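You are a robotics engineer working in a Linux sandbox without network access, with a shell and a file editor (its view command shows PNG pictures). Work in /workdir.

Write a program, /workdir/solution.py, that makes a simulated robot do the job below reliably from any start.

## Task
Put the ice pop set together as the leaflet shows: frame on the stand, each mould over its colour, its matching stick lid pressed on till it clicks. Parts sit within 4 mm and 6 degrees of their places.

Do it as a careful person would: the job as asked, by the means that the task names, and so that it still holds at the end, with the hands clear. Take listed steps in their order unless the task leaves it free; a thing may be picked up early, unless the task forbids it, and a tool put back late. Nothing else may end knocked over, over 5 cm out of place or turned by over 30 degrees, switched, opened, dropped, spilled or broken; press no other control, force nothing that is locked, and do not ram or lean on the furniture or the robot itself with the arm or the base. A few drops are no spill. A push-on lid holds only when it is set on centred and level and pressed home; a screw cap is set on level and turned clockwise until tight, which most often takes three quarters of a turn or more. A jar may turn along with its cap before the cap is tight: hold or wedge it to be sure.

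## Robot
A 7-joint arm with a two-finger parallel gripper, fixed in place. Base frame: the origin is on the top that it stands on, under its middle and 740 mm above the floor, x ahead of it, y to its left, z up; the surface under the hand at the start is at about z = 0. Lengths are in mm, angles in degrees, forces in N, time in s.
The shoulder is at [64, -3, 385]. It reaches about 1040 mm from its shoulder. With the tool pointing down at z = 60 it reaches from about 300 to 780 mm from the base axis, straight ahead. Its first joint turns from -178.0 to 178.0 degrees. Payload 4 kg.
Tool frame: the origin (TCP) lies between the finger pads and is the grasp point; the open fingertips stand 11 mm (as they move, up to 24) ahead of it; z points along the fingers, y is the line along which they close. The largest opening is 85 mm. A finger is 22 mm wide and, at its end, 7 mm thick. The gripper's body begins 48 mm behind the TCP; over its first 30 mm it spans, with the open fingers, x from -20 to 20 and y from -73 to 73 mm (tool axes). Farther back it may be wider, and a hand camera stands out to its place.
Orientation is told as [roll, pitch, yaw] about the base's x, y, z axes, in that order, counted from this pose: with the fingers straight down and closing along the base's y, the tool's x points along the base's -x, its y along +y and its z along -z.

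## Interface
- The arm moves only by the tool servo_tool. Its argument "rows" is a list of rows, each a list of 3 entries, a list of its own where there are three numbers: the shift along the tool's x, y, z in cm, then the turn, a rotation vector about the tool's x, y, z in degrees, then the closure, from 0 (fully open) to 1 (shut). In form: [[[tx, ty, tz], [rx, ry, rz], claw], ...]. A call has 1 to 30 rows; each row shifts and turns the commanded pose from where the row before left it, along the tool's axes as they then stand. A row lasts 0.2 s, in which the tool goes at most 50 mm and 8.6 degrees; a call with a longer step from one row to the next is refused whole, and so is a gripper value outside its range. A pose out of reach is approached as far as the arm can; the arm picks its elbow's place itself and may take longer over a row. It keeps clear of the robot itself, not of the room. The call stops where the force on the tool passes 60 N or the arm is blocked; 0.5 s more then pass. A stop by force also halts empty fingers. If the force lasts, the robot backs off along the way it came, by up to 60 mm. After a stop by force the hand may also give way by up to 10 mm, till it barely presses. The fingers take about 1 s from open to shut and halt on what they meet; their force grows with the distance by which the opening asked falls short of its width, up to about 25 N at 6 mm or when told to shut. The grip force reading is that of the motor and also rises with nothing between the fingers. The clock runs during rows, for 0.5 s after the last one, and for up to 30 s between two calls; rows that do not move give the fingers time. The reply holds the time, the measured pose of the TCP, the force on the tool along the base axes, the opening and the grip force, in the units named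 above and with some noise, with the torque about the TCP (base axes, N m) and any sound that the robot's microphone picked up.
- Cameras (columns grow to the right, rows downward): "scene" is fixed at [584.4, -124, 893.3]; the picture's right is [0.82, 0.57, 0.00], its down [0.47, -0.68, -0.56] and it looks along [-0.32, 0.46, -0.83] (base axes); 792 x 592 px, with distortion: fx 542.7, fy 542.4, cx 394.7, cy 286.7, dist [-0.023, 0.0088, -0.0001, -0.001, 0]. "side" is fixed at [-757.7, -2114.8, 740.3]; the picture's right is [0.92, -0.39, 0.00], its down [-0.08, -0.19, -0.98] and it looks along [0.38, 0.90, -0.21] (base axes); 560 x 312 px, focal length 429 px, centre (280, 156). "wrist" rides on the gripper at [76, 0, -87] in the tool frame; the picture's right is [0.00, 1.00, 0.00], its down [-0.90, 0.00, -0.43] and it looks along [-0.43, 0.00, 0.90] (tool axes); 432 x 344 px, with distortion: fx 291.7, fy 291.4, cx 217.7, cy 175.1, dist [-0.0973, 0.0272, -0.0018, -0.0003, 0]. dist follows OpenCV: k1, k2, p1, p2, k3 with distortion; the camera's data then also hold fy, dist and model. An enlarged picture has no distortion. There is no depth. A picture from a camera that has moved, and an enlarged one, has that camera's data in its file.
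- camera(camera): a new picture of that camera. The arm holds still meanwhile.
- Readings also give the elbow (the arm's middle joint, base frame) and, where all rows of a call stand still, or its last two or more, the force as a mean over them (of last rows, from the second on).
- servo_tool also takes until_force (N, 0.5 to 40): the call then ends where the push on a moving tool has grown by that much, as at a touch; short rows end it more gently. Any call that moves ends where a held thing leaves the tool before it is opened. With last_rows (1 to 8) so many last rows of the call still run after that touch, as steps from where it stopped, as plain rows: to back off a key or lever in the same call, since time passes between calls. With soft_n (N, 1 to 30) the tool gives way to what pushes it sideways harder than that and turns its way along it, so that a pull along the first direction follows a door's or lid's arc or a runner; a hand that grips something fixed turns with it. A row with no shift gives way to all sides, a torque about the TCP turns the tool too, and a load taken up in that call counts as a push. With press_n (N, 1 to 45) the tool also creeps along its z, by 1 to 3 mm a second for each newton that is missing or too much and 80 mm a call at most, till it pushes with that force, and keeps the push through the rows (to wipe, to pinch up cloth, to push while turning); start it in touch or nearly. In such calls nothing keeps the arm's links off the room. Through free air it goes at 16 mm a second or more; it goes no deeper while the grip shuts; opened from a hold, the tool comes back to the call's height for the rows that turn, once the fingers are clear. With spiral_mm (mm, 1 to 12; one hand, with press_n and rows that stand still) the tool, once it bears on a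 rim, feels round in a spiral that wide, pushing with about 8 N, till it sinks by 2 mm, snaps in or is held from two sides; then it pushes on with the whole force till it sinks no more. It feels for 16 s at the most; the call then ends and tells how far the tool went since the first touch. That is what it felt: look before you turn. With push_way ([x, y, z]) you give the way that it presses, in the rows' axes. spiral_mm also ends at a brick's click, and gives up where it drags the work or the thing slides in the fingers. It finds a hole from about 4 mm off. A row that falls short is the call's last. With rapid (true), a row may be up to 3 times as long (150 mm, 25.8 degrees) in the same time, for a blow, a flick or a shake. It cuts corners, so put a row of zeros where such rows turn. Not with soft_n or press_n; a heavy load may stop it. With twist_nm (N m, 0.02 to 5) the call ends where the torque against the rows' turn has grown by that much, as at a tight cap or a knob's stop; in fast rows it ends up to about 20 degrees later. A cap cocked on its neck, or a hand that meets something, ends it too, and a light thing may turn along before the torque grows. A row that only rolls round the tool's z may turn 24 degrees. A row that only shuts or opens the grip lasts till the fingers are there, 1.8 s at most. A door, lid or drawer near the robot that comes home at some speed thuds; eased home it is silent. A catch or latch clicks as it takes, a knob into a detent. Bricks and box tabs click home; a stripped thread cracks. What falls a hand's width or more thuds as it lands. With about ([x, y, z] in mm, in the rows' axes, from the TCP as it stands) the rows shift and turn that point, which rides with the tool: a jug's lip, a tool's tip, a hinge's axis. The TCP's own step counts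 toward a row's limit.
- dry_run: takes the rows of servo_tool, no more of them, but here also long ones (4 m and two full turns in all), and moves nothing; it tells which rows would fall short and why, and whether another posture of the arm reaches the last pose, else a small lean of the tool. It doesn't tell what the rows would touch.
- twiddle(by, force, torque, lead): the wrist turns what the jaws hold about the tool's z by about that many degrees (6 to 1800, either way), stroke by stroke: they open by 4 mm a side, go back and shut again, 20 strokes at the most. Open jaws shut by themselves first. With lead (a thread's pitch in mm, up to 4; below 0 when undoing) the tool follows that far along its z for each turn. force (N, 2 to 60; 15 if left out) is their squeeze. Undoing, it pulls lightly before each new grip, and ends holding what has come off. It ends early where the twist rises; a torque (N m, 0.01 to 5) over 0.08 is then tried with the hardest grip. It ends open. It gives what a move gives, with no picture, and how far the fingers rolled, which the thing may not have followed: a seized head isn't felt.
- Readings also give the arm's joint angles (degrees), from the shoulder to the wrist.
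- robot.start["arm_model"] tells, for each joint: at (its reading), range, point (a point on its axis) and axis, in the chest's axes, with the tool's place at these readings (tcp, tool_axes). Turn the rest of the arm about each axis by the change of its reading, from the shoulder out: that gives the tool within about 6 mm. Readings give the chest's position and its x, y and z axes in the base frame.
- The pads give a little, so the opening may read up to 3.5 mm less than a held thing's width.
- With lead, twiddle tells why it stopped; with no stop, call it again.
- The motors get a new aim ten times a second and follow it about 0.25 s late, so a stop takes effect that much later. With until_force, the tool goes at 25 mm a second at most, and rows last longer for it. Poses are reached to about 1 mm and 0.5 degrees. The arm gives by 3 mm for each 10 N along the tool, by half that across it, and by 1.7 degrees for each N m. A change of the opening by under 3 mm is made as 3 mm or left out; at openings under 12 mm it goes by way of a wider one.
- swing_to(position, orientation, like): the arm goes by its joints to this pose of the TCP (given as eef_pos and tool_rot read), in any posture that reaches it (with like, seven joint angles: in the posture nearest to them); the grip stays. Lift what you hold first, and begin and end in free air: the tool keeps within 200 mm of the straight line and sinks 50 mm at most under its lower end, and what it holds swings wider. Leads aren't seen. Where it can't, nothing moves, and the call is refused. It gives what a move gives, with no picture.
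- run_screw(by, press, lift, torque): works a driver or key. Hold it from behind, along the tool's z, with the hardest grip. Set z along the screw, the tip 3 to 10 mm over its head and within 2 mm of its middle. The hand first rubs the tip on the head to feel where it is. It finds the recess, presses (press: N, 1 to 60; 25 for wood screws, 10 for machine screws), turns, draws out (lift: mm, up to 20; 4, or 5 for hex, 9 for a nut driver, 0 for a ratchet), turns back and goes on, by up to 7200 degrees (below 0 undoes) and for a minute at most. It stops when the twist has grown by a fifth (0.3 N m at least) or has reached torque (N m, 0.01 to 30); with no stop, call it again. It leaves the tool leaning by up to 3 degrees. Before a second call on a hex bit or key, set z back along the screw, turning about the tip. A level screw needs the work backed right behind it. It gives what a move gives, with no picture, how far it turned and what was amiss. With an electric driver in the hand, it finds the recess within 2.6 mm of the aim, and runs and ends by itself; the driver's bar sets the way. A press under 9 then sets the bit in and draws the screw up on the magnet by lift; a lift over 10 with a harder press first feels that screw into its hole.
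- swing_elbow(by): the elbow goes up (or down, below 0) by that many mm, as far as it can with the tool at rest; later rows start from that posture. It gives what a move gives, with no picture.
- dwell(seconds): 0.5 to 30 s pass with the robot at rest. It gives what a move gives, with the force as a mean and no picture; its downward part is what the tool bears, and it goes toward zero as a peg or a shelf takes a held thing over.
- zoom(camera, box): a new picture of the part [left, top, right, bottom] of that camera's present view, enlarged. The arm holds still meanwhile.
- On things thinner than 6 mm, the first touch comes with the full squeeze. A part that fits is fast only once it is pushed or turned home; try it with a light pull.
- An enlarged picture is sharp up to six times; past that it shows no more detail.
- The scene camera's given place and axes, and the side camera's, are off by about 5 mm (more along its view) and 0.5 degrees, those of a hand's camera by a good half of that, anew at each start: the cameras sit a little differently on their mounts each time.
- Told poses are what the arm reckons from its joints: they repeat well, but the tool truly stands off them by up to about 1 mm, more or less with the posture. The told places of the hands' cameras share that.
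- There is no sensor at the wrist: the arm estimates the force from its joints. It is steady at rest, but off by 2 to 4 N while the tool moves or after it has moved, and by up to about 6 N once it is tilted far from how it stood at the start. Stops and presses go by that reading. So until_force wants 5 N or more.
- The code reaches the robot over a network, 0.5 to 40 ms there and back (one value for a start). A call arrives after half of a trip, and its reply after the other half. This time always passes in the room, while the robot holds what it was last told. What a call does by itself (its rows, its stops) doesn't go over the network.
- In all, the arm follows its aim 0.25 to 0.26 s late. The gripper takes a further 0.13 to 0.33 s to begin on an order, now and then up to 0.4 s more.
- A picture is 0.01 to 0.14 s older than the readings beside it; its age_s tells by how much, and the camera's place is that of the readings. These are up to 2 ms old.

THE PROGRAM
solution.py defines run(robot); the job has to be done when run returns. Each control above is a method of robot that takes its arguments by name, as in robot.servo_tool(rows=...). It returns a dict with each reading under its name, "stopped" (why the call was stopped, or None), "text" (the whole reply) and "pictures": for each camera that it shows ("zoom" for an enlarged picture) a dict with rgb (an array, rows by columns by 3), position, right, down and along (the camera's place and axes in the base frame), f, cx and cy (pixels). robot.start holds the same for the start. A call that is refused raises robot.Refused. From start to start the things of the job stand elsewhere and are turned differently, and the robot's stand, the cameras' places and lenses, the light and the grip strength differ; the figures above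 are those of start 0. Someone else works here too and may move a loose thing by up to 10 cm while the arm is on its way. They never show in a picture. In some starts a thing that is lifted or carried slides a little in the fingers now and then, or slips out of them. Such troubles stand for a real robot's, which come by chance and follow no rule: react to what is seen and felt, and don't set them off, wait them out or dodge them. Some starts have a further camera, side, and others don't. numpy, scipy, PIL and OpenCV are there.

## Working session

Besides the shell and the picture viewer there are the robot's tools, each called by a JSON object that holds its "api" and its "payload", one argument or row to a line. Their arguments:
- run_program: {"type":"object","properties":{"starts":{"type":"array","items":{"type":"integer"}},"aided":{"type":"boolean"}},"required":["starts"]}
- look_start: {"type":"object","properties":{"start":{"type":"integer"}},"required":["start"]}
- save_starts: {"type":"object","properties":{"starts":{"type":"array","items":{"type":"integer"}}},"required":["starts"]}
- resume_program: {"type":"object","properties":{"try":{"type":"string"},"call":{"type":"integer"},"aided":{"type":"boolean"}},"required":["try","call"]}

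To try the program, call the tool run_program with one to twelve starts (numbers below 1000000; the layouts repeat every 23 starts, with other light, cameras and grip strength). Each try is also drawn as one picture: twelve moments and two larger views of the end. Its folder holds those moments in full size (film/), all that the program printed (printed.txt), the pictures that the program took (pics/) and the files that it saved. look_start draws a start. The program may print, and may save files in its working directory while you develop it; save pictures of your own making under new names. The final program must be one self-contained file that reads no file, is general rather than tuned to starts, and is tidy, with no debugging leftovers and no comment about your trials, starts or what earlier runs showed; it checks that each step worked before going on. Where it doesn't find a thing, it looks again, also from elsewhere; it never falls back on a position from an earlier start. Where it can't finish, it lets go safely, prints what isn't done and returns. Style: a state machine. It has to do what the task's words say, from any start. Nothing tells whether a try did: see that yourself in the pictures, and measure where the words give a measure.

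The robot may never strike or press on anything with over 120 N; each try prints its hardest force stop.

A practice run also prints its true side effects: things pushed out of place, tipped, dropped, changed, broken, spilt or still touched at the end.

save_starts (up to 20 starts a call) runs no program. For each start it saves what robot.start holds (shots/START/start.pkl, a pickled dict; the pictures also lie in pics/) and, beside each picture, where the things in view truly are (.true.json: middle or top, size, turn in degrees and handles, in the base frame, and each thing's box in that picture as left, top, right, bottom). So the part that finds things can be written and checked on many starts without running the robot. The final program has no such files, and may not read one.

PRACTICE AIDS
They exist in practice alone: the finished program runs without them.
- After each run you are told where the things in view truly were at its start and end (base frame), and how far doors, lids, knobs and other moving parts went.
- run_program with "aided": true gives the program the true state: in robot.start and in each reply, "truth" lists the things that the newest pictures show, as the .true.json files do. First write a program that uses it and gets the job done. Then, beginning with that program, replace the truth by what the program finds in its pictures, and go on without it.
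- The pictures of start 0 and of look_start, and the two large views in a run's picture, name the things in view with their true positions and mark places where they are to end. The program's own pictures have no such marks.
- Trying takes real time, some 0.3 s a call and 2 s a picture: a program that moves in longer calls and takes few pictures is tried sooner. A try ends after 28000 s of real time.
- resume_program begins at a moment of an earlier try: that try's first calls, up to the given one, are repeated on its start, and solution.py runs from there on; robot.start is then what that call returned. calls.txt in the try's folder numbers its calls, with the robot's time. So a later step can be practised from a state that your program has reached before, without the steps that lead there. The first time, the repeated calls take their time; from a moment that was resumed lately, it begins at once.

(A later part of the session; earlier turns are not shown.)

```bash
cd /workdir && cat src/20_vision.py
```

```text
# -------------------------------------------------------------------------------------- vision

# colour: lowest and highest hue, least saturation
COLOURS = {"red": (-16, 11, 0.42), "orange": (13, 35, 0.42), "yellow": (38, 66, 0.36),
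           "green": (90, 160, 0.27), "blue": (203, 240, 0.38), "purple": (252, 305, 0.27)}


def white_balance(rgb):
    """Gains that make the picture's nearly grey things grey."""
    pixels = cv2.blur(rgb.astype(np.float32), (5, 5))[::3, ::3].reshape(-1, 3)
    gain = np.ones(3, np.float32)
    for limit in (0.28, 0.18, 0.1):
        tinted = pixels * gain
        top = tinted.max(axis=1)
        grey = pixels[(top - tinted.min(axis=1) < limit * top) & (top > 50) & (top < 235)]
        if len(grey) > 200:
            gain = 1 / np.median(grey / grey.mean(axis=1, keepdims=True), axis=0)
    return gain


class Camera:
    """What is learnt about one camera: its colour cast and how it sits off its told place."""

    def __init__(self):
        self.mount = np.eye(4)
        self.gains = []


def told_place(picture):
    u, _, v = np.linalg.svd(np.c_[picture["right"], picture["down"], picture["along"]])
    return pose(u @ v, picture["position"])


class View:
    """One picture, taken from the place told. screens are blocks that hid things, such as the fingers."""

    def __init__(self, picture, camera, told, screens=()):
        camera.gains.append(white_balance(picture["rgb"]))
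        self.camera, self.told, self.screens = camera, told, list(screens)
        self.rgb = picture["rgb"].astype(np.float32) * np.mean(camera.gains, axis=0).astype(np.float32)
        self.size = np.array(self.rgb.shape[1::-1])
        self.focal = np.array([picture["f"], picture.get("fy", picture["f"])])
        self.middle = np.array([picture["cx"], picture["cy"]]) - 0.5
        self.dist = np.asarray(picture.get("dist", np.zeros(5)), float)
        self.masks = self.colour_masks()

    def colour_masks(self):
        hue, saturation, value = cv2.split(cv2.cvtColor(cv2.GaussianBlur(self.rgb, (0, 0), 0.8), cv2.COLOR_RGB2HSV))
        hue = np.where(hue > 330, hue - 360, hue)
        vivid = saturation * value > 13
        masks = {colour: vivid & (hue >= low) & (hue <= high) & (saturation > least)
                 for colour, (low, high, least) in COLOURS.items()}
        masks["orange"] &= saturation > np.minimum(0.72, 0.64 + 0.035 * (hue - 27))     # wood is paler
        return {colour: mask.astype(np.float32) for colour, mask in masks.items()}

    @property
    def T(self):
        return self.told @ self.camera.mount

    @property
    def eye(self):
        return self.T[:3, 3]

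    def project(self, points):
        seen = apply(inverse(self.T), points)
        x, y = np.moveaxis(np.clip(seen[..., :2] / np.maximum(seen[..., 2:], 1e-3), -3, 3), -1, 0)
        k1, k2, p1, p2, k3 = self.dist
        r2 = x * x + y * y
        bend = 1 + r2 * (k1 + r2 * (k2 + r2 * k3))
        return np.stack([x * bend + 2 * p1 * x * y + p2 * (r2 + 2 * x * x),
                         y * bend + p1 * (r2 + 2 * y * y) + 2 * p2 * x * y], axis=-1) * self.focal + self.middle

    def ray(self, pixel):
        flat = ((np.asarray(pixel, float) - self.middle) / self.focal).reshape(1, 1, 2)
        return unit(self.T[:3, :3] @ np.r_[cv2.undistortPoints(flat, np.eye(3), self.dist).ravel(), 1])

    def on_level(self, pixel, z):
        """Where a pixel's ray meets the height z, or None."""
        ray = self.ray(pixel)
        return self.eye + ray * (z - self.eye[2]) / ray[2] if ray[2] < -0.15 and self.eye[2] > z else None

    def inside(self, pixels, border=0):
        return ((pixels >= border) & (pixels <= self.size - 1 - border)).all(axis=-1)

    def shows(self, points, screens=(), border=4):
        """Which points lie in the picture with nothing known in front of them."""
        return self.inside(self.project(points), border) & ~hidden_by([*self.screens, *screens], self.eye, points)

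    def scale(self, point):
        """Pixels per mm at a point."""
        return self.focal[0] / max(30.0, (point - self.eye) @ self.T[:3, 2])

    @staticmethod
    def sample(image, pixels):
        grid = np.asarray(pixels, np.float32)
        flat = grid if grid.ndim == 3 else grid[None]
        values = cv2.remap(image, flat[..., 0], flat[..., 1], cv2.INTER_LINEAR, borderMode=cv2.BORDER_REPLICATE)
        return values if grid.ndim == 3 else values[0]

    def paint(self, pieces, grow=0):
        """The mask of convex pieces, each given by its corner points."""
        mask = np.zeros(self.rgb.shape[:2], np.uint8)
        for corners in pieces:
            if (apply(inverse(self.T), corners)[:, 2] > 20).all():
                hull = cv2.convexHull(np.round(self.project(corners) * 8).astype(np.int32))
                cv2.fillConvexPoly(mask, hull, 1, shift=3)
        return cv2.dilate(mask, np.ones((2 * grow + 1,) * 2, np.uint8)) if grow else mask

    def blobs(self, mask, least=12):
        """Middle and area of each patch in a mask, the largest first."""
        tidy = cv2.morphologyEx(mask.astype(np.uint8), cv2.MORPH_OPEN, np.ones((3, 3), np.uint8))
        _, _, stats, middles = cv2.connectedComponentsWithStats(tidy)
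        found = [(middle, area) for middle, area in zip(middles[1:], stats[1:, cv2.CC_STAT_AREA]) if area >= least]
        return sorted(found, key=lambda blob: -blob[1])

    def find_edges(self, pixels, normals, reach, colour):
        """Along each normal, where the colour ends or, with no colour, where it gets darker."""
        offsets = np.arange(-math.ceil(reach) - 5, math.ceil(reach) + 5.1, 0.5)
        grid = pixels[:, None] + offsets[None, :, None] * normals[:, None]
        rgb = self.sample(self.rgb, grid)
        signal = self.sample(self.masks[colour], grid) if colour else np.log(rgb.mean(axis=2) + 12)
        total = np.cumsum(signal, axis=1)
        places = np.arange(9, len(offsets) - 9)
        drop = (total[:, places - 1] - total[:, places - 5] - total[:, places + 4] + total[:, places]) / 4
        best = (np.minimum(drop, 1) * (1 - 0.25 * np.abs(offsets[places]) / (reach + 1))).argmax(axis=1)
        rows, at = np.arange(len(pixels)), places[best]
        found = drop[rows, best] > (0.5 if colour else 0.17)
        contrast = rgb[rows, at - 5] - rgb[rows, at + 5]
        if colour:
            contrast -= 0.7 * contrast.mean(axis=1, keepdims=True)
        profile = (rgb * contrast[:, None]).sum(axis=2)
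        near = at[:, None] + np.arange(-4, 5)
        slope = profile[rows[:, None], near - 2] - profile[rows[:, None], near + 2]
        peak = slope[:, 1:-1].argmax(axis=1) + 1
        a, b, c = (slope[rows, peak + k] for k in (-1, 0, 1))
        fine = np.clip(0.5 * (a - c) / np.minimum(a - 2 * b + c, -1e-6), -1, 1)
        return pixels + (offsets[at + peak - 4] + 0.5 * fine)[:, None] * normals, found


class Match:
    """A shape's outline as one view should show it, and the edges found near that.

    kin are blocks of the same colour, in front of which the outline cannot be made out.
    """

    def __init__(self, view, shape, T, colour, reach, screens=(), kin=()):
        self.view, self.scale = view, view.scale(apply(T, shape.centre))
        self.total = self.tested = 0
        found = [(np.zeros((0, 3)), np.zeros((0, 2)), np.zeros((0, 2)))]
        for points, way, off, tint in shape.outlines(apply(inverse(T), view.eye), max(2.0, 3 / self.scale), colour):
            self.total += len(points)
            shown = view.shows(apply(T, points), screens)
            if not shown.any():
                continue
            points, way, off = points[shown], way[shown], unit(off[shown])
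            world = apply(T, points)
            pixels = view.project(world)
            normals = unit(view.project(apply(T, points + 0.2 * way)) - pixels) @ [[0, -1], [1, 0]]
            outward = view.project(apply(T, points + 0.2 * off)) - pixels
            normals *= np.where((normals * outward).sum(axis=1) < 0, -1, 1)[:, None]
            edges, good = view.find_edges(pixels, normals, min(25.0, max(1.5, reach * self.scale)), tint)
            blended = np.zeros(len(points), bool)
            if kin and tint:
                blended = hidden_by(kin, view.eye, 3 * world - 2 * view.eye)
                blended &= view.sample(view.masks[tint], pixels + 3.5 * normals) > 0.5
            self.tested += (~blended).sum()
            found.append((points[good & ~blended], normals[good & ~blended], edges[good & ~blended]))
        self.points, self.normals, self.edges = (np.vstack(v) for v in zip(*found))

    def misses(self, T):
        return ((self.view.project(apply(T, self.points)) - self.edges) * self.normals).sum(axis=1)

    def agreement(self, T):
        """The number of outline points that an edge bears out."""
        return np.exp(-0.5 * self.misses(T) ** 2 / (0.8 ** 2 + (0.5 * self.scale) ** 2)).sum()


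def solve(misses, step, spread, slack):
    """Robust least squares for step, held towards zero with the given spread."""
    for _ in range(4):
        miss = misses(step)
        slopes = np.array([(misses(step + 0.01 * e) - miss) / 0.01 for e in np.eye(len(step))]).T
        weight = 0.4 / (1 + (miss / slack) ** 2) ** 2
        step = step - np.linalg.solve((slopes.T * weight) @ slopes + np.diag(1 / spread ** 2),
                                      (slopes.T * weight) @ miss + step / spread ** 2)
    return step


class Fit:
    """The pose near a guess at which a shape agrees best with the views.

    spread tells how far the guess may be off: three shifts and three turns, along axes.
    support is the share of the visible outline that was found, and seen the share that was visible.
    """

    def __init__(self, shape, guess, views, colour, spread, reach=6.0, axes=None, screens=(), kin=()):
        pivot = pose(axes, apply(guess, shape.centre))
        rest = inverse(pivot) @ guess
        step, matches = np.zeros(6), []
        for span in (reach, reach * 0.6, reach * 0.3, 1.0):
            matches = [Match(view, shape, pivot @ nudge(step) @ rest, colour, span, screens, kin) for view in views]
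            slack = np.concatenate([np.full(len(m.points), max(1.2, span * m.scale)) for m in matches])
            if len(slack) >= 8:
                step = solve(lambda s: np.concatenate([m.misses(pivot @ nudge(s) @ rest) for m in matches]),
                             step, np.asarray(spread, float), slack)
        self.T = pivot @ nudge(step) @ rest
        self.points = sum(m.agreement(self.T) for m in matches)
        self.support = self.points / max(12, sum(m.tested for m in matches))
        self.seen = max(m.tested / max(1, m.total) for m in matches)


def merit(fit):
    return fit.points * fit.support


def calibrate(camera, stand, T, views):
    """Find the hand camera's true place together with the stand's pose."""
    pivot = pose(None, T[:3, 3])
    rest = inverse(pivot) @ T
    spread = np.array([20, 20, 0.5, 0.1, 0.1, 5, 4, 4, 4, 0.3, 0.3, 0.3])
    step = np.zeros(12)

    def placed(s):
        camera.mount = nudge(s[6:])
        return pivot @ nudge(s[:6]) @ rest

    for span in (10, 7, 4, 2, 1):
        matches = [Match(view, stand, placed(step), None, span) for view in views]
        slack = np.concatenate([np.full(len(m.points), max(1.5, span * m.scale)) for m in matches])
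        step = solve(lambda s: np.concatenate([m.misses(placed(s)) for m in matches]), step, spread, slack)
    T = placed(step)
    return T, sum(m.agreement(T) for m in matches) / max(1, sum(m.tested for m in matches))


def find_stand(view, height):
    """The stand's pose and which colour lies in which slot, from six patches on a grid."""
    spots = []
    for colour, mask in view.masks.items():
        for middle, area in view.blobs(mask)[:8]:
            point = view.on_level(middle, height)
            if point is not None and np.linalg.norm(point) < 1100:
                size = area / view.scale(point) ** 2 / abs(view.ray(middle)[2]) * (view.ray(middle) @ view.T[:3, 2])
                if 700 < size < 2400:
                    spots.append((colour, point))
    best = (9.0, None, None)
    for (_, a), (_, b) in itertools.combinations(spots, 2):
        if abs(np.linalg.norm(a - b) - 136) < 12:
            for row in (36, -36):
                T = pose(rotation_of((0, 0, heading(b - a))), (a + b) / 2) @ shift(y=row)
                errors, slots = [], {}
                for slot in SLOTS:
                    error, colour = min((np.linalg.norm(p - apply(T, (*slot, 0))), c) for c, p in spots)
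                    errors.append(error)
                    slots[colour] = slot
                if len(slots) == len(SLOTS) and max(errors) < best[0]:
                    best = (max(errors), T, slots)
    return best[1:]


def frame_guesses(view, height, around, span=420, cell=3.0):
    """Likely poses of the frame lying level: the picture, seen from above, is matched with its pattern."""
    steps = np.arange(-span, span, cell)
    plan = np.stack([*np.meshgrid(around[0] + steps, around[1] + steps), np.full((len(steps),) * 2, height)], axis=-1)
    pixels = view.project(plan)
    pale = view.sample(view.rgb, pixels).min(axis=2)
    pale = np.where(view.inside(pixels), pale, np.median(view.rgb)).astype(np.float32)
    reach = np.arange(-48, 49) * cell
    spots = np.stack([*np.meshgrid(reach, reach), np.zeros((len(reach),) * 2)], axis=-1)
    guesses = []
    for yaw in range(0, 180, 4):
        x, y = np.abs(np.moveaxis(apply(turn(z=-yaw), spots)[..., :2], -1, 0))
        window = (np.abs(y - 36) < 12) & ((x < 22) | (np.abs(x - 68) < 22))
        white = (x < 118) & (y < 62) & ~window
        border = (x < 127) & (y < 71) & ~white & ~window
        pattern = white / white.sum() - 0.5 * window / window.sum() - 0.5 * border / border.sum()
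        scores = cv2.filter2D(pale, -1, pattern.astype(np.float32))
        for _ in range(3):
            _, score, _, (column, row) = cv2.minMaxLoc(scores)
            guesses.append((score, pose(rotation_of((0, 0, yaw)), plan[row, column])))
            cv2.circle(scores, (column, row), 12, -1e3, -1)
    distinct = []
    for _, T in sorted(guesses, key=lambda guess: -guess[0]):
        if all(gap(T, other)[0] > 25 for other in distinct):
            distinct.append(T)
    return distinct[:5]



def find_leaflet(views, around):
    """The leaflet's pose, sought along the edge of the board."""
    fits = [Fit(LEAFLET, around @ shift(y=y), views, None, (10, 12, 0.1, 0.1, 0.1, 2), 14) for y in range(-140, 141, 14)]
    return max(fits, key=lambda fit: fit.points)


class Stain:
    """Where a view shows a colour that none of the known convex pieces accounts for."""

    def __init__(self, view, colour, known):
        self.view = view
        self.open = 1 - view.paint(known + [box.corners() for box in view.screens], 2)
        self.mask = view.masks[colour].astype(np.uint8) * self.open
        self.blobs = view.blobs(self.mask)[:5]

    def compare(self, shape, poses):
        """For each pose: how well its silhouette overlaps the stain, and the step in pixels onto it."""
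        centre = apply(poses[0], shape.centre)
        middle, reach = self.view.project(centre), 75 * self.view.scale(centre)
        low = np.clip(middle - reach, 0, self.view.size - 2).astype(int)
        high = np.clip(middle + reach, low + 2, self.view.size).astype(int)
        mask, free = (image[low[1]:high[1], low[0]:high[0]] for image in (self.mask, self.open))
        stain = cv2.moments(mask, True)
        outlines = [np.round((self.view.project(np.array([apply(T, piece) for T in poses])) - low) * 8).astype(np.int32)
                    for piece in shape.pieces]
        overlaps, steps = np.zeros(len(poses)), np.zeros((len(poses), 2))
        for k in range(len(poses)):
            drawn = np.zeros(mask.shape, np.uint8)
            for corners in outlines:
                cv2.fillConvexPoly(drawn, cv2.convexHull(corners[k]), 1, shift=3)
            drawn &= free
            moments = cv2.moments(drawn, True)
            if min(moments["m00"], stain["m00"]) > 10:
                overlaps[k] = cv2.countNonZero(drawn & mask) / cv2.countNonZero(drawn | mask)
                steps[k] = [stain[m] / stain["m00"] - moments[m] / moments["m00"] for m in ("m10", "m01")]
        return overlaps, steps


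def meeting_points(stains):
    """Places where the rays of two views' blobs meet, those of the largest blobs first."""
    found = []
    for one, other in itertools.combinations(stains, 2):
        for (pixel_a, area_a), (pixel_b, area_b) in itertools.product(one.blobs, other.blobs):
            a, b = one.view.ray(pixel_a), other.view.ray(pixel_b)
            if angle_between(a, b) > 10:
                s, t = np.linalg.lstsq(np.c_[a, -b], other.view.eye - one.view.eye, rcond=None)[0]
                p, q = one.view.eye + s * a, other.view.eye + t * b
                area = min(area_a / one.view.scale(p) ** 2, area_b / other.view.scale(q) ** 2)
                if np.linalg.norm(p - q) < 25 and -25 < p[2] < 170 and 150 < area < 7000:
                    found.append((area / (10 + np.linalg.norm(p - q)), (p + q) / 2))
    distinct = []
    for _, point in sorted(found, key=lambda meeting: -meeting[0]):
        if all(np.linalg.norm(point - other) > 30 for other in distinct):
            distinct.append(point)
    return distinct[:3]


def silhouette_guesses(shape, stains, centre, attitudes):
    """The few attitudes about a place whose silhouettes suit the stains best."""
    stains = [stain for stain in stains if stain.view.shows(centre[None])[0]] or stains
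    poses = [shift(*centre) @ A @ shift(*-shape.centre) for A in attitudes]
    slopes = np.vstack([(stain.view.project(centre + np.eye(3)) - stain.view.project(centre)).T for stain in stains])
    for _ in range(2):
        overlaps, steps = zip(*(stain.compare(shape, poses) for stain in stains))
        moves = np.hstack(steps) @ np.linalg.pinv(slopes, rcond=0.05).T
        poses = [shift(*np.clip(move, -20, 20)) @ T for move, T in zip(moves, poses)]
    distinct = []
    for k in np.argsort(-np.mean(overlaps, axis=0))[:20]:
        if all(min(gap(poses[k], twin)[1] for twin in (T, T @ turn(z=180))) > 25 for T in distinct):
            distinct.append(poses[k])
    return distinct[:5]
```

```bash
cd /workdir && cat src/30_arm.py src/40_world.py
```

```text
# ------------------------------------------------------------------------ the hand and the arm

SHOULDER = np.array([60.0, 0.0, 385.0])
UPPER_ARM, FOREARM, HAND_LENGTH = 421.0, 314.0, 309.5
WIDEST = 85.3


class Setback(Exception):
    """A step did not work; the state machine recovers and tries anew."""


def fingertip(width):
    """How far the fingertips stand ahead of the TCP."""
    return math.sqrt(57 ** 2 - (width / 2 - 5) ** 2) - 32.4


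def finger_boxes(width):
    """The fingers and the palm at an opening, in the tool's axes."""
    tip, inner = fingertip(width), width / 2
    knee, root = np.array([0, inner + 26, tip - 52]), np.array([0, 63, -88])
    link = pose(rotation_of((heading((knee - root)[1:]), 0, 0)), root)
    finger = [Box((-11, inner, tip - 38), (11, inner + 7, tip)),
              Box((-7.5, inner + 7, tip - 42), (7.5, inner + 14, tip - 6.5)),
              Box((-19, inner, tip - 60), (19, inner + 32, tip - 40)),
              Box((-14, -6, -6), (14, np.linalg.norm(knee - root), 6), link)]
    return finger + [box.moved(turn(z=180)) for box in finger] + [Box((-20, -36, -85), (20, 36, -48))]


@functools.cache
def hand_skin(width):
    """Points that cover the whole hand with its camera, in the tool's axes."""
    body = [Box((-38, -42, -140), (38, 42, -80)), Box((-40, -40, -HAND_LENGTH - 40), (40, 40, -140)),
            Box((-54, -15, -122), (-32, 15, -82)), Box((66, -14, -115), (100, 14, -80)),
            Box((35, -48, -175), (80, 48, -125))]
    return np.vstack([box.skin(7.5 if box.half.min() < 5 else 13) for box in finger_boxes(width)]
                     + [box.skin(20) for box in body])


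def posture(T):
    """A tool pose in the arm's terms: the wrist's azimuth and radius, the TCP's height, the tool's
    lean about two level axes, and its spin, which is zero with the camera on the far side."""
    wrist = T[:3, 3] - HAND_LENGTH * T[:3, 2] - SHOULDER
    rotation = rotation_of((0, 0, -heading(wrist))) @ T[:3, :3]
    lean = unit(np.cross(-UP, rotation[:, 2])) * angle_between(-UP, rotation[:, 2])
    spin = heading(rotation_of(-lean) @ rotation[:, 0])
    return np.array([heading(wrist), math.hypot(*wrist[:2]), T[2, 3], lean[0], lean[1], spin])


def pose_of(azimuth, radius, height, lean_x, lean_y, spin):
    """The tool pose that belongs to a posture."""
    T = turn(z=azimuth) @ turn(lean_x, lean_y) @ turn(z=spin + 180) @ pose(TOOL_DOWN)
    T[:3, 3] = SHOULDER + radius * towards(azimuth) + HAND_LENGTH * T[:3, 2]
    T[2, 3] = height
    return T


def strain(T):
    """How awkward a tool pose is for the arm; infinite where it is out of reach."""
    line = T[:3, 3] - HAND_LENGTH * T[:3, 2] - SHOULDER
    span = np.linalg.norm(line)
    if not 250 < span < 727 or math.hypot(*line[:2]) < 170 or abs(heading(line)) > 110:
        return math.inf
    along = (UPPER_ARM ** 2 - FOREARM ** 2 + span ** 2) / (2 * span)
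    elbow = unit(line) * along + unit(UP - line * line[2] / span ** 2) * math.sqrt(UPPER_ARM ** 2 - along ** 2)
    spin = abs(posture(T)[5])
    if angle_between(line - elbow, T[:3, 2]) > 108 or spin > 135:
        return math.inf
    return 0.4 * max(0, span - 695) + 0.3 * max(0, 270 - span) + 0.02 * spin + 0.3 * max(0, spin - 100)


def lifted(T, rise):
    return shift(z=rise) @ T


def glide(A, B, step, turn_step=7.5):
    """Poses on a straight line from A to B."""
    distance, angle = gap(A, B)
    count = max(1, math.ceil(distance / step), math.ceil(angle / turn_step))
    way, spin = B[:3, 3] - A[:3, 3], vector_of(A[:3, :3].T @ B[:3, :3])
    return [pose(A[:3, :3] @ rotation_of(spin * k / count), A[:3, 3] + way * k / count) for k in range(1, count + 1)]


def swing(A, B, step=40.0, turn_step=7.5):
    """Poses from A to B on which the wrist goes round the shoulder and does not wind up."""
    start, end = posture(A), posture(B)
    count = 4
    while True:
        poses = [pose_of(*(start + (end - start) * k / count)) for k in range(count + 1)]
        longest = np.max([np.divide(gap(a, b), (step, turn_step)) for a, b in itertools.pairwise(poses)])
        if longest <= 1:
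            return poses[1:]
        count = math.ceil(count * longest)


class Arm:
    """The robot's motions. aim is the commanded pose and T the measured one."""

    def __init__(self, robot):
        self.robot, self.claw, self.heard = robot, 0.0, ""
        self.read(robot.start)
        self.aim = self.T

    def read(self, reply):
        rotation = Rotation.from_euler("xyz", reply["tool_rot"], degrees=True).as_matrix()
        self.T = pose(rotation @ TOOL_DOWN, reply["eef_pos"])
        self.width, self.joints = reply["grip_width"], reply["joint angles"]
        self.force = np.array(reply.get("mean force", reply["force"]), float)
        self.heard += str(reply.get("heard", ""))
        self.reply = reply

    def send(self, poses, **options):
        """Go through the poses; tells whether the motion was stopped on the way."""
        for first in range(0, len(poses), 30):
            rows = []
            for T in poses[first:first + 30]:
                step, self.aim = inverse(self.aim) @ T, T
                rows.append([(step[:3, 3] / 10).tolist(), vector_of(step[:3, :3]).tolist(), self.claw])
            self.read(self.robot.servo_tool(rows=rows, **options))
            if self.reply["stopped"]:
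                self.aim = self.T
                return True
        return False

    def move(self, poses):
        """A motion through free air."""
        trust = 0.7 if gap(self.aim, poses[-1])[0] > 100 else 0.3
        stopped = self.send(poses)
        distance, angle = gap(self.aim, self.T)
        if stopped or distance > 4 or angle > 2:
            self.aim = self.T
            raise Setback((self.reply["stopped"] or "the arm did not get to its pose").split(";")[0])
        drift = vector_of(self.aim[:3, :3].T @ self.T[:3, :3])
        self.aim = pose(self.aim[:3, :3] @ rotation_of(0.25 * drift),
                        self.aim[:3, 3] + trust * (self.T[:3, 3] - self.aim[:3, 3]))

    def feel_down(self, target, force=7.0):
        """Go to a pose, but stop at a touch; tells whether there was one."""
        return self.send(glide(self.aim, target, 5.0), until_force=force)

    def feel_around(self, force, radius):
        """Bear down and feel round for a hole."""
        way = (self.aim[:3, :3].T @ -UP).tolist()
        self.send([self.aim] * 2, press_n=force, spiral_mm=radius, push_way=way)
        self.aim = self.T

    def open(self, width):
        self.claw = float(np.clip(1 - width / WIDEST, 0, 1))
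        if abs(self.width - width) > 2:
            self.send([self.aim])

    def close(self):
        self.claw = 1.0
        self.send([self.aim])

    def screens(self):
        return [box.moved(self.T) for box in finger_boxes(self.width)]


# ------------------------------------------------------------------------------ what is where

BOARD_TOP = 14.0
STAND_TOP = 22.0
HOLDER_TOP = 72.0       # of the block in which the lids stand
HIGHEST_PART = 118.0    # of a loose part that is not yet on the stand
TABLE_AND_ROBOT = [Box((-2000, -2000, -50), (2000, 2000, 0)), Box((-130, -190, 0), (135, 190, 105)),
                   Box((-10, -70, 0), (130, 70, 450))]
EXACT = (4, 4, 0.3, 0.2, 0.2, 4)        # spreads for a fit: a part that can only slide and turn
LOOSE = (8, 8, 8, 10, 10, 10)           # a part that may lie in any way


class Part:
    """A loose part. T is its pose, or None while it has to be looked for; last is where it last was."""

    def __init__(self, shape, colour=None):
        self.shape, self.colour = shape, colour
        self.name = f"{colour} {shape.name}" if colour else shape.name
        self.T = self.last = None
        self.done = self.clicked = False
        self.setbacks, self.failed_picks = 0, []

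    def lose(self):
        if self.T is not None:
            self.T, self.last = None, self.T

    def boxes(self):
        return [] if self.T is None else [box.moved(self.T) for box in self.shape.boxes]

    def middle(self):
        return apply(self.last if self.T is None else self.T, self.shape.centre)


class World:
    """The table with the board, its fittings, the stand and the parts.

    The board's pose has its origin on the table, x towards the leaflet and y towards the moulds.
    """

    def __init__(self):
        self.stand = self.stand_pose = self.board = self.leaflet = None
        self.fittings = []
        self.frame = Part(FRAME)
        self.moulds = {colour: Part(MOULD, colour) for colour in STEP_ORDER}
        self.lids = {colour: Part(LID, colour) for colour in STEP_ORDER}
        self.parts = [self.frame, *self.moulds.values(), *self.lids.values()]

    def lay_out(self):
        """The board and what is fixed to it, from the stand, whose orange patch is on the leaflet's side."""
        across = self.stand_pose[:3, 1] * np.sign(self.stand.slots["orange"][1])
        self.board = shift(*self.stand_pose[:2, 3]) @ turn(z=heading(across)) @ shift(x=75)
        blocks = [((-180, -410, 0), (180, 410, BOARD_TOP)), ((-92, -362, 0), (132, -193, HOLDER_TOP))]
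        blocks += [((45, y - 5, 0), (165, y + 5, 22)) for y in (-34, 34)]
        blocks += [((x - 17, y - 27, 0), (x + 17, y + 27, 32)) for x in (-55, 20, 95) for y in (235, 320)]
        self.fittings = [Box(low, high, self.board) for low, high in blocks]

    def floor(self, point):
        x, y, _ = np.abs(apply(inverse(self.board), point))
        return BOARD_TOP if x < 180 and y < 410 else 0.0

    def obstacles(self, *without):
        boxes = TABLE_AND_ROBOT + self.fittings
        if self.stand is not None:
            boxes += [box.moved(self.stand_pose) for box in (Stand.plate, *Stand.posts, *Stand.pins)]
        if self.leaflet is not None:
            boxes += [box.moved(self.leaflet) for box in LEAFLET.boxes]
        elif self.board is not None:
            boxes += [box.moved(self.board @ shift(x=195, y=y)) for box in LEAFLET.boxes for y in (-100, 100)]
        return boxes + [box for part in self.parts if part not in without for box in part.boxes()]

    def patch(self, colour):
        x, y = self.stand.slots[colour]
        return Box((x - 26, y - 16, -1), (x + 26, y + 16, 0), self.stand_pose)

    def kin(self, part):
        """Blocks for the other things of a part's colour."""
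        if part.colour is None:
            return []
        others = [other for other in self.parts if other.colour == part.colour and other is not part]
        return [self.patch(part.colour)] + [box for other in others for box in other.boxes()]

    def stain(self, part, view):
        known = [box.corners() for box in self.kin(part)]
        if self.leaflet is not None:
            known.append(apply(self.leaflet, LEAFLET.corners))
        return Stain(view, part.colour, known)

    def base(self, part):
        """The part that receives a part."""
        return {FRAME: None, MOULD: self.frame, LID: self.moulds.get(part.colour)}[part.shape]

    def goal(self, part):
        """A part's place, on the part that receives it."""
        if part is self.frame:
            return self.stand_pose @ shift(z=FRAME_SEAT)
        if part.shape is LID:
            return self.moulds[part.colour].T @ shift(z=MOULD_HEIGHT)
        T = nearest_twin(levelled(self.frame.T), self.stand_pose) @ shift(*self.stand.slots[part.colour])
        T[2, 3] = self.stand_pose[2, 3]
        return T

    def fit(self, part, guess, views, spread, reach=6.0, axes=None):
        centre = apply(guess, part.shape.centre)
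        facing = [view for view in views if view.inside(view.project(centre), -10)] or views[:1]
        screens = [box for box in self.obstacles(part) if box.distance(centre) < 220]
        return Fit(part.shape, guess, facing, part.colour, spread, reach, axes, screens, self.kin(part))

    def levels(self, shape, T):
        """The heights at which a part's lowest point may rest."""
        if shape is LID and T[2, 2] > 0.9:
            return [HOLDER_TOP + 8 - STICK_LENGTH]
        frame_top = STAND_TOP + FRAME_SEAT
        return [self.floor(T[:3, 3]), STAND_TOP, frame_top - 6 if shape is FRAME else frame_top]

    def settle(self, part, fit, views):
        """The fit made exact where the part rests in a steady attitude, as it must unless something props it."""
        shape, centre = part.shape, apply(fit.T, part.shape.centre)
        ups = [fit.T[:3, :3] @ (rest @ twin)[2, :3] for rest in shape.rests for twin in (np.eye(4), turn(z=180))]
        up = max(ups, key=lambda up: up[2])
        tilt = angle_between(up, UP)
        T = shift(*centre) @ turn(*unit(np.cross(up, UP)) * tilt) @ shift(*-centre) @ fit.T
        lowest = apply(T, np.vstack(shape.pieces) if part.colour else shape.skin)[:, 2].min()
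        level = min(self.levels(shape, T), key=lambda z: abs(z - lowest))
        if tilt > 14 or abs(level - lowest) > 7:
            return fit
        props = [box for box in self.obstacles(part) if box.corners()[:, 2].max() > level + 3]
        propped = tilt > 4 and clearance(apply(fit.T, shape.skin), props) < 3
        settled = self.fit(part, lifted(T, level - lowest), views, EXACT, 5)
        return settled if settled.points > (0.92 if propped else 0.6) * fit.points else fit

    def recognise(self, part, views, anyhow=False):
        """Find a part in views from different sides; anyhow allows for any attitude."""
        if part is self.frame:
            guesses = [T for z in ((28, 66, 46) if anyhow else (28,)) for T in frame_guesses(views[0], z, self.board[:3, 3])]
            fits = [self.fit(part, T, views, LOOSE, 12) for T in guesses]
            fits = [self.fit(part, fit.T, views, LOOSE) for fit in sorted(fits, key=lambda fit: -fit.points)[:3]]
        else:
            attitudes = [turn(z=yaw) @ rest for rest in part.shape.rests
                         for yaw in range(0, 180 if abs(rest[2, 2]) > 0.9 else 360, 15)]
            if anyhow:
                attitudes += [pose(R) for R in Rotation.random(700, rng=0).as_matrix()]
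            stains = [self.stain(part, view) for view in views]
            guesses = [T for centre in meeting_points(stains) for T in silhouette_guesses(part.shape, stains, centre, attitudes)]
            fits = [self.fit(part, T, views, LOOSE, 8) for T in guesses + ([] if part.last is None else [part.last])]
            if fits and part.shape is MOULD:
                T = max(fits, key=merit).T
                fits = [self.fit(part, guess, views, LOOSE, 4) for guess in (T, T @ shift(z=MOULD_HEIGHT) @ turn(x=180))]
        best = max(fits, key=merit, default=None)
        if best is not None and best.support > 0.62 and best.seen > 0.4:
            part.T = self.settle(part, best, views).T
        return part.T is not None

    def covered(self, part):
        """A mould under its lid hardly shows; the lid's pose vouches for it."""
        return part.shape is MOULD and self.lids[part.colour].done

    def notice_changes(self, view, held=None):
        """Give up the pose of each coloured part that a view should show but does not."""
        for part in self.parts:
            if part.colour and part.T is not None and part is not held and not self.covered(part):
                box = part.shape.boxes[0]
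                points = Box(-0.6 * box.half, 0.6 * box.half, part.T @ box.T).skin(8)
                shown = view.shows(points, self.obstacles(part))
                if shown.mean() > 0.5 and view.sample(view.masks[part.colour], view.project(points[shown])).mean() < 0.4:
                    part.lose()
```

```bash
cd /workdir && cat src/50_plan.py
```

```text
# ------------------------------------------------------------------------------------ planning

HOVER = 45.0            # the hand stops this far above a grip to look again
RELEASE_GAP = 9         # by this much the jaws open to let go
OVERSHOOT = 6.0         # how far below its target a part is lowered if it touches nothing


@dataclasses.dataclass(eq=False)
class Grip:
    """T is the tool's pose in the part's axes; firm grips are fit for the last step of a part."""
    T: np.ndarray
    width: int
    cost: float
    firm: bool


@dataclasses.dataclass
class Move:
    """One carry: take with the tool at pick, jaws first at opening; set the part down at target."""
    grip: Grip
    pick: np.ndarray
    opening: int
    target: np.ndarray
    final: bool
    cost: float


@functools.cache
def grips(shape):
    """All grips on a shape, with the tool leaning about the line along which the jaws close."""
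    found = []
    leans = (0, 8, 16, 24, 32, 40, 50, 60, 75, 90, 105, 120, 135, 145, 160, 180) if shape is not FRAME else (0, 8, 16)
    for (across, width, height, cost), lean, depth in itertools.product(shape.holds, leans, (11.5, 9, 6.5, 4, 1.5)):
        for side, flip in itertools.product({lean, -lean}, (0, 180)):
            T = turn(z=across + flip) @ shift(z=height) @ turn(y=side) @ pose(TOOL_DOWN) @ shift(z=depth - fingertip(width))
            if clearance(apply(T, hand_skin(width + 6)), shape.boxes, 2) > 1.2:
                firm = cost < 15 and lean <= 32 and depth > 5
                found.append(Grip(T, width, cost + 0.6 * min(lean, 60) + 0.1 * lean + 2.5 * (11.5 - depth), firm))
    return sorted(found, key=lambda grip: grip.cost)


def route(A, B, skin, obstacles, margin=14.0):
    """The lowest way from A to B, as three legs (up, across, down), or None."""
    heights = sorted((A[2, 3], B[2, 3]))
    for height in [heights[0], *np.arange(heights[0] + 16, heights[1], 24), *np.arange(heights[1], 520, 16)]:
        top_a, top_b = (lifted(T, max(0.0, height - T[2, 3])) for T in (A, B))
        if min(clearance(apply(T, skin), obstacles, margin) for T in (top_a, top_b)) < margin:
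            continue
        way = swing(top_a, top_b, 16, 4)
        spans = [np.linalg.norm(T[:3, 3] - HAND_LENGTH * T[:3, 2] - SHOULDER) for T in [top_a, *way]]
        if max(spans) > 731:
            return None
        if min(spans) > 246 and clearance(np.vstack([apply(T, skin) for T in way]), obstacles, margin) >= margin:
            legs = [(A, top_a, glide), (top_a, top_b, swing), (top_b, B, glide)]
            return [path(start, end, 40) for start, end, path in legs if max(gap(start, end)) > 0.05]
    return None


def loaded_skin(shape, grip_pose, width):
    return np.vstack([hand_skin(width), apply(inverse(grip_pose), shape.skin)])


class Planner:
    """Finds the next carry for one part."""

    def __init__(self, world, part):
        self.world, self.part = world, part
        self.obstacles = world.obstacles(part)
        self.loose = [box for other in world.parts if other is not part and other.colour for box in other.boxes()]
        self.goal = world.goal(part)

    def effort(self, T, width, opening, rise):
        """The cost of coming down from rise to T and working the jaws there; infinite if it cannot be done."""
        if T[2, 2] > -0.25 or abs(T[2, 1]) > 0.6:
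            return math.inf
        cost = strain(T) + strain(lifted(T, rise)) + 0.5 * max(0.0, angle_between(T[:3, 2], -UP) - 50)
        if cost == math.inf:
            return cost
        points = np.vstack([apply(T, hand_skin(width))]
                           + [apply(lifted(T, z), hand_skin(opening)) for z in (0, 12, 28, 50, rise)])
        if clearance(points, self.obstacles, 2) < 1.5:
            return math.inf
        return cost + 3 * (8 - clearance(points, self.loose, 8))

    def picks(self, P, skews):
        """The ways to take the part at P: cost, grip, tool pose and opening. With a skew, closing turns the part."""
        found = []
        for grip, skew in itertools.product(grips(self.part.shape), skews):
            if len(found) >= 60:
                break
            T = P @ grip.T
            touch = apply(T, (0, 0, 15))
            T = shift(*touch) @ turn(z=skew) @ shift(*-touch) @ T
            for spare, penalty in ((22, 0), (14, 5), (9, 14)) if skew == 0 else ((36, abs(skew)),):
                opening = min(84, grip.width + spare)
                cost = self.effort(T, grip.width, opening, 90)
                if cost < math.inf:
                    penalty += 40 * sum(np.less(gap(T, failed), (15, 20)).all() for failed in self.part.failed_picks)
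                    found.append((cost + grip.cost + penalty, grip, T, opening))
                    break
        return found

    def best(self, picks, targets, final, promising=lambda target: True):
        """The cheapest move with one of the picks to one of the targets, which come with their costs."""
        best = None
        rise = self.part.shape.entry + 25
        for (cost, grip, pick, opening), (extra, target) in sorted(itertools.product(picks, targets),
                                                                   key=lambda pair: pair[0][0] + pair[1][0]):
            if best is not None and cost + extra > best.cost - 8:
                break
            place = target @ grip.T
            cost += extra + self.effort(place, grip.width, grip.width + RELEASE_GAP, rise)
            if cost < (math.inf if best is None else best.cost) and promising(target):
                skin = loaded_skin(self.part.shape, grip.T, grip.width)
                if route(pick, lifted(place, rise - 12), skin, self.obstacles):
                    best = Move(grip, pick, opening, target, final, cost)
        return best

    def spots(self):
        """Free places on the board, with their costs."""
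        board, found = self.world.board, []
        things = [box for box in self.obstacles if box.corners()[:, 2].max() > BOARD_TOP + 1]
        for x, y in itertools.product(range(-135, 136, 15), range(-360, 361, 15)):
            point = apply(board, (x, y, BOARD_TOP))
            room = clearance(point[None] + (0, 0, 6), things, 75)
            if room > 38:
                away = abs(np.linalg.norm(point[:2] - SHOULDER[:2]) - 500)
                found.append((75 - room + 0.04 * away + 0.02 * np.linalg.norm(point - self.part.middle()), point))
        distinct = []
        for cost, point in sorted(found, key=lambda spot: spot[0]):
            if all(np.linalg.norm(point - other) > 50 for _, other in distinct):
                distinct.append((cost, point))
        return distinct[:5]

    def set_downs(self, rest):
        """Poses in which the part can be left on the board in a steady attitude, with their costs."""
        shape, found = self.part.shape, []
        corners = apply(rest, np.vstack(shape.pieces))
        base = shift(*-(corners.min(axis=0) + corners.max(axis=0))[:2] / 2, -corners[:, 2].min()) @ rest
        for (cost, point), yaw in itertools.product(self.spots, range(0, 360, 30)):
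            T = shift(*point) @ turn(z=yaw + heading(self.world.board[:3, 0])) @ base
            if clearance(apply(lifted(T, 6), shape.skin), self.obstacles, 5) > 3:
                found.append((cost, T))
        return found

    def onwards(self, picks):
        """A move to the part's place or, failing that, one that stands it upright for a firm grip."""
        twins = [(0, self.goal), (0, self.goal @ turn(z=180))]
        move = self.best([pick for pick in picks if pick[1].firm], twins, True)
        if move is None and self.part.shape is MOULD:
            move = self.best(picks, self.set_downs(np.eye(4)), False, self.finishable)
        if move is None and self.part.shape is LID:
            move = self.best(picks, [(0, lifted(T, 7 + OVERSHOOT)) for _, T in twins], False)
        return move

    def finishable(self, P):
        return any(self.effort(P @ grip.T, grip.width, grip.width + 22, 90) < 15
                   for grip in grips(self.part.shape) if grip.cost == 0)

    def laid_down(self, picks):
        """A move that lays the part on its side where it can be taken onwards."""
        lying = [target for rest in self.part.shape.rests if abs(rest[2, 2]) < 0.9 for target in self.set_downs(rest)]
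        outlooks = {}

        def outlook(P):
            if id(P) not in outlooks:
                following = self.onwards(self.picks(P, (0,)))
                outlooks[id(P)] = math.inf if following is None else following.cost
            return outlooks[id(P)]

        return (self.best(picks, lying, False, lambda P: len(outlooks) < 12 and outlook(P) < 100)
                or self.best(picks, lying, False, lambda P: outlook(P) < math.inf))

    def next_move(self):
        picks = self.picks(self.part.T, (0,))
        return self.onwards(picks) or self.laid_down(picks or self.picks(self.part.T, (-12, 12, -24, 24)))
```

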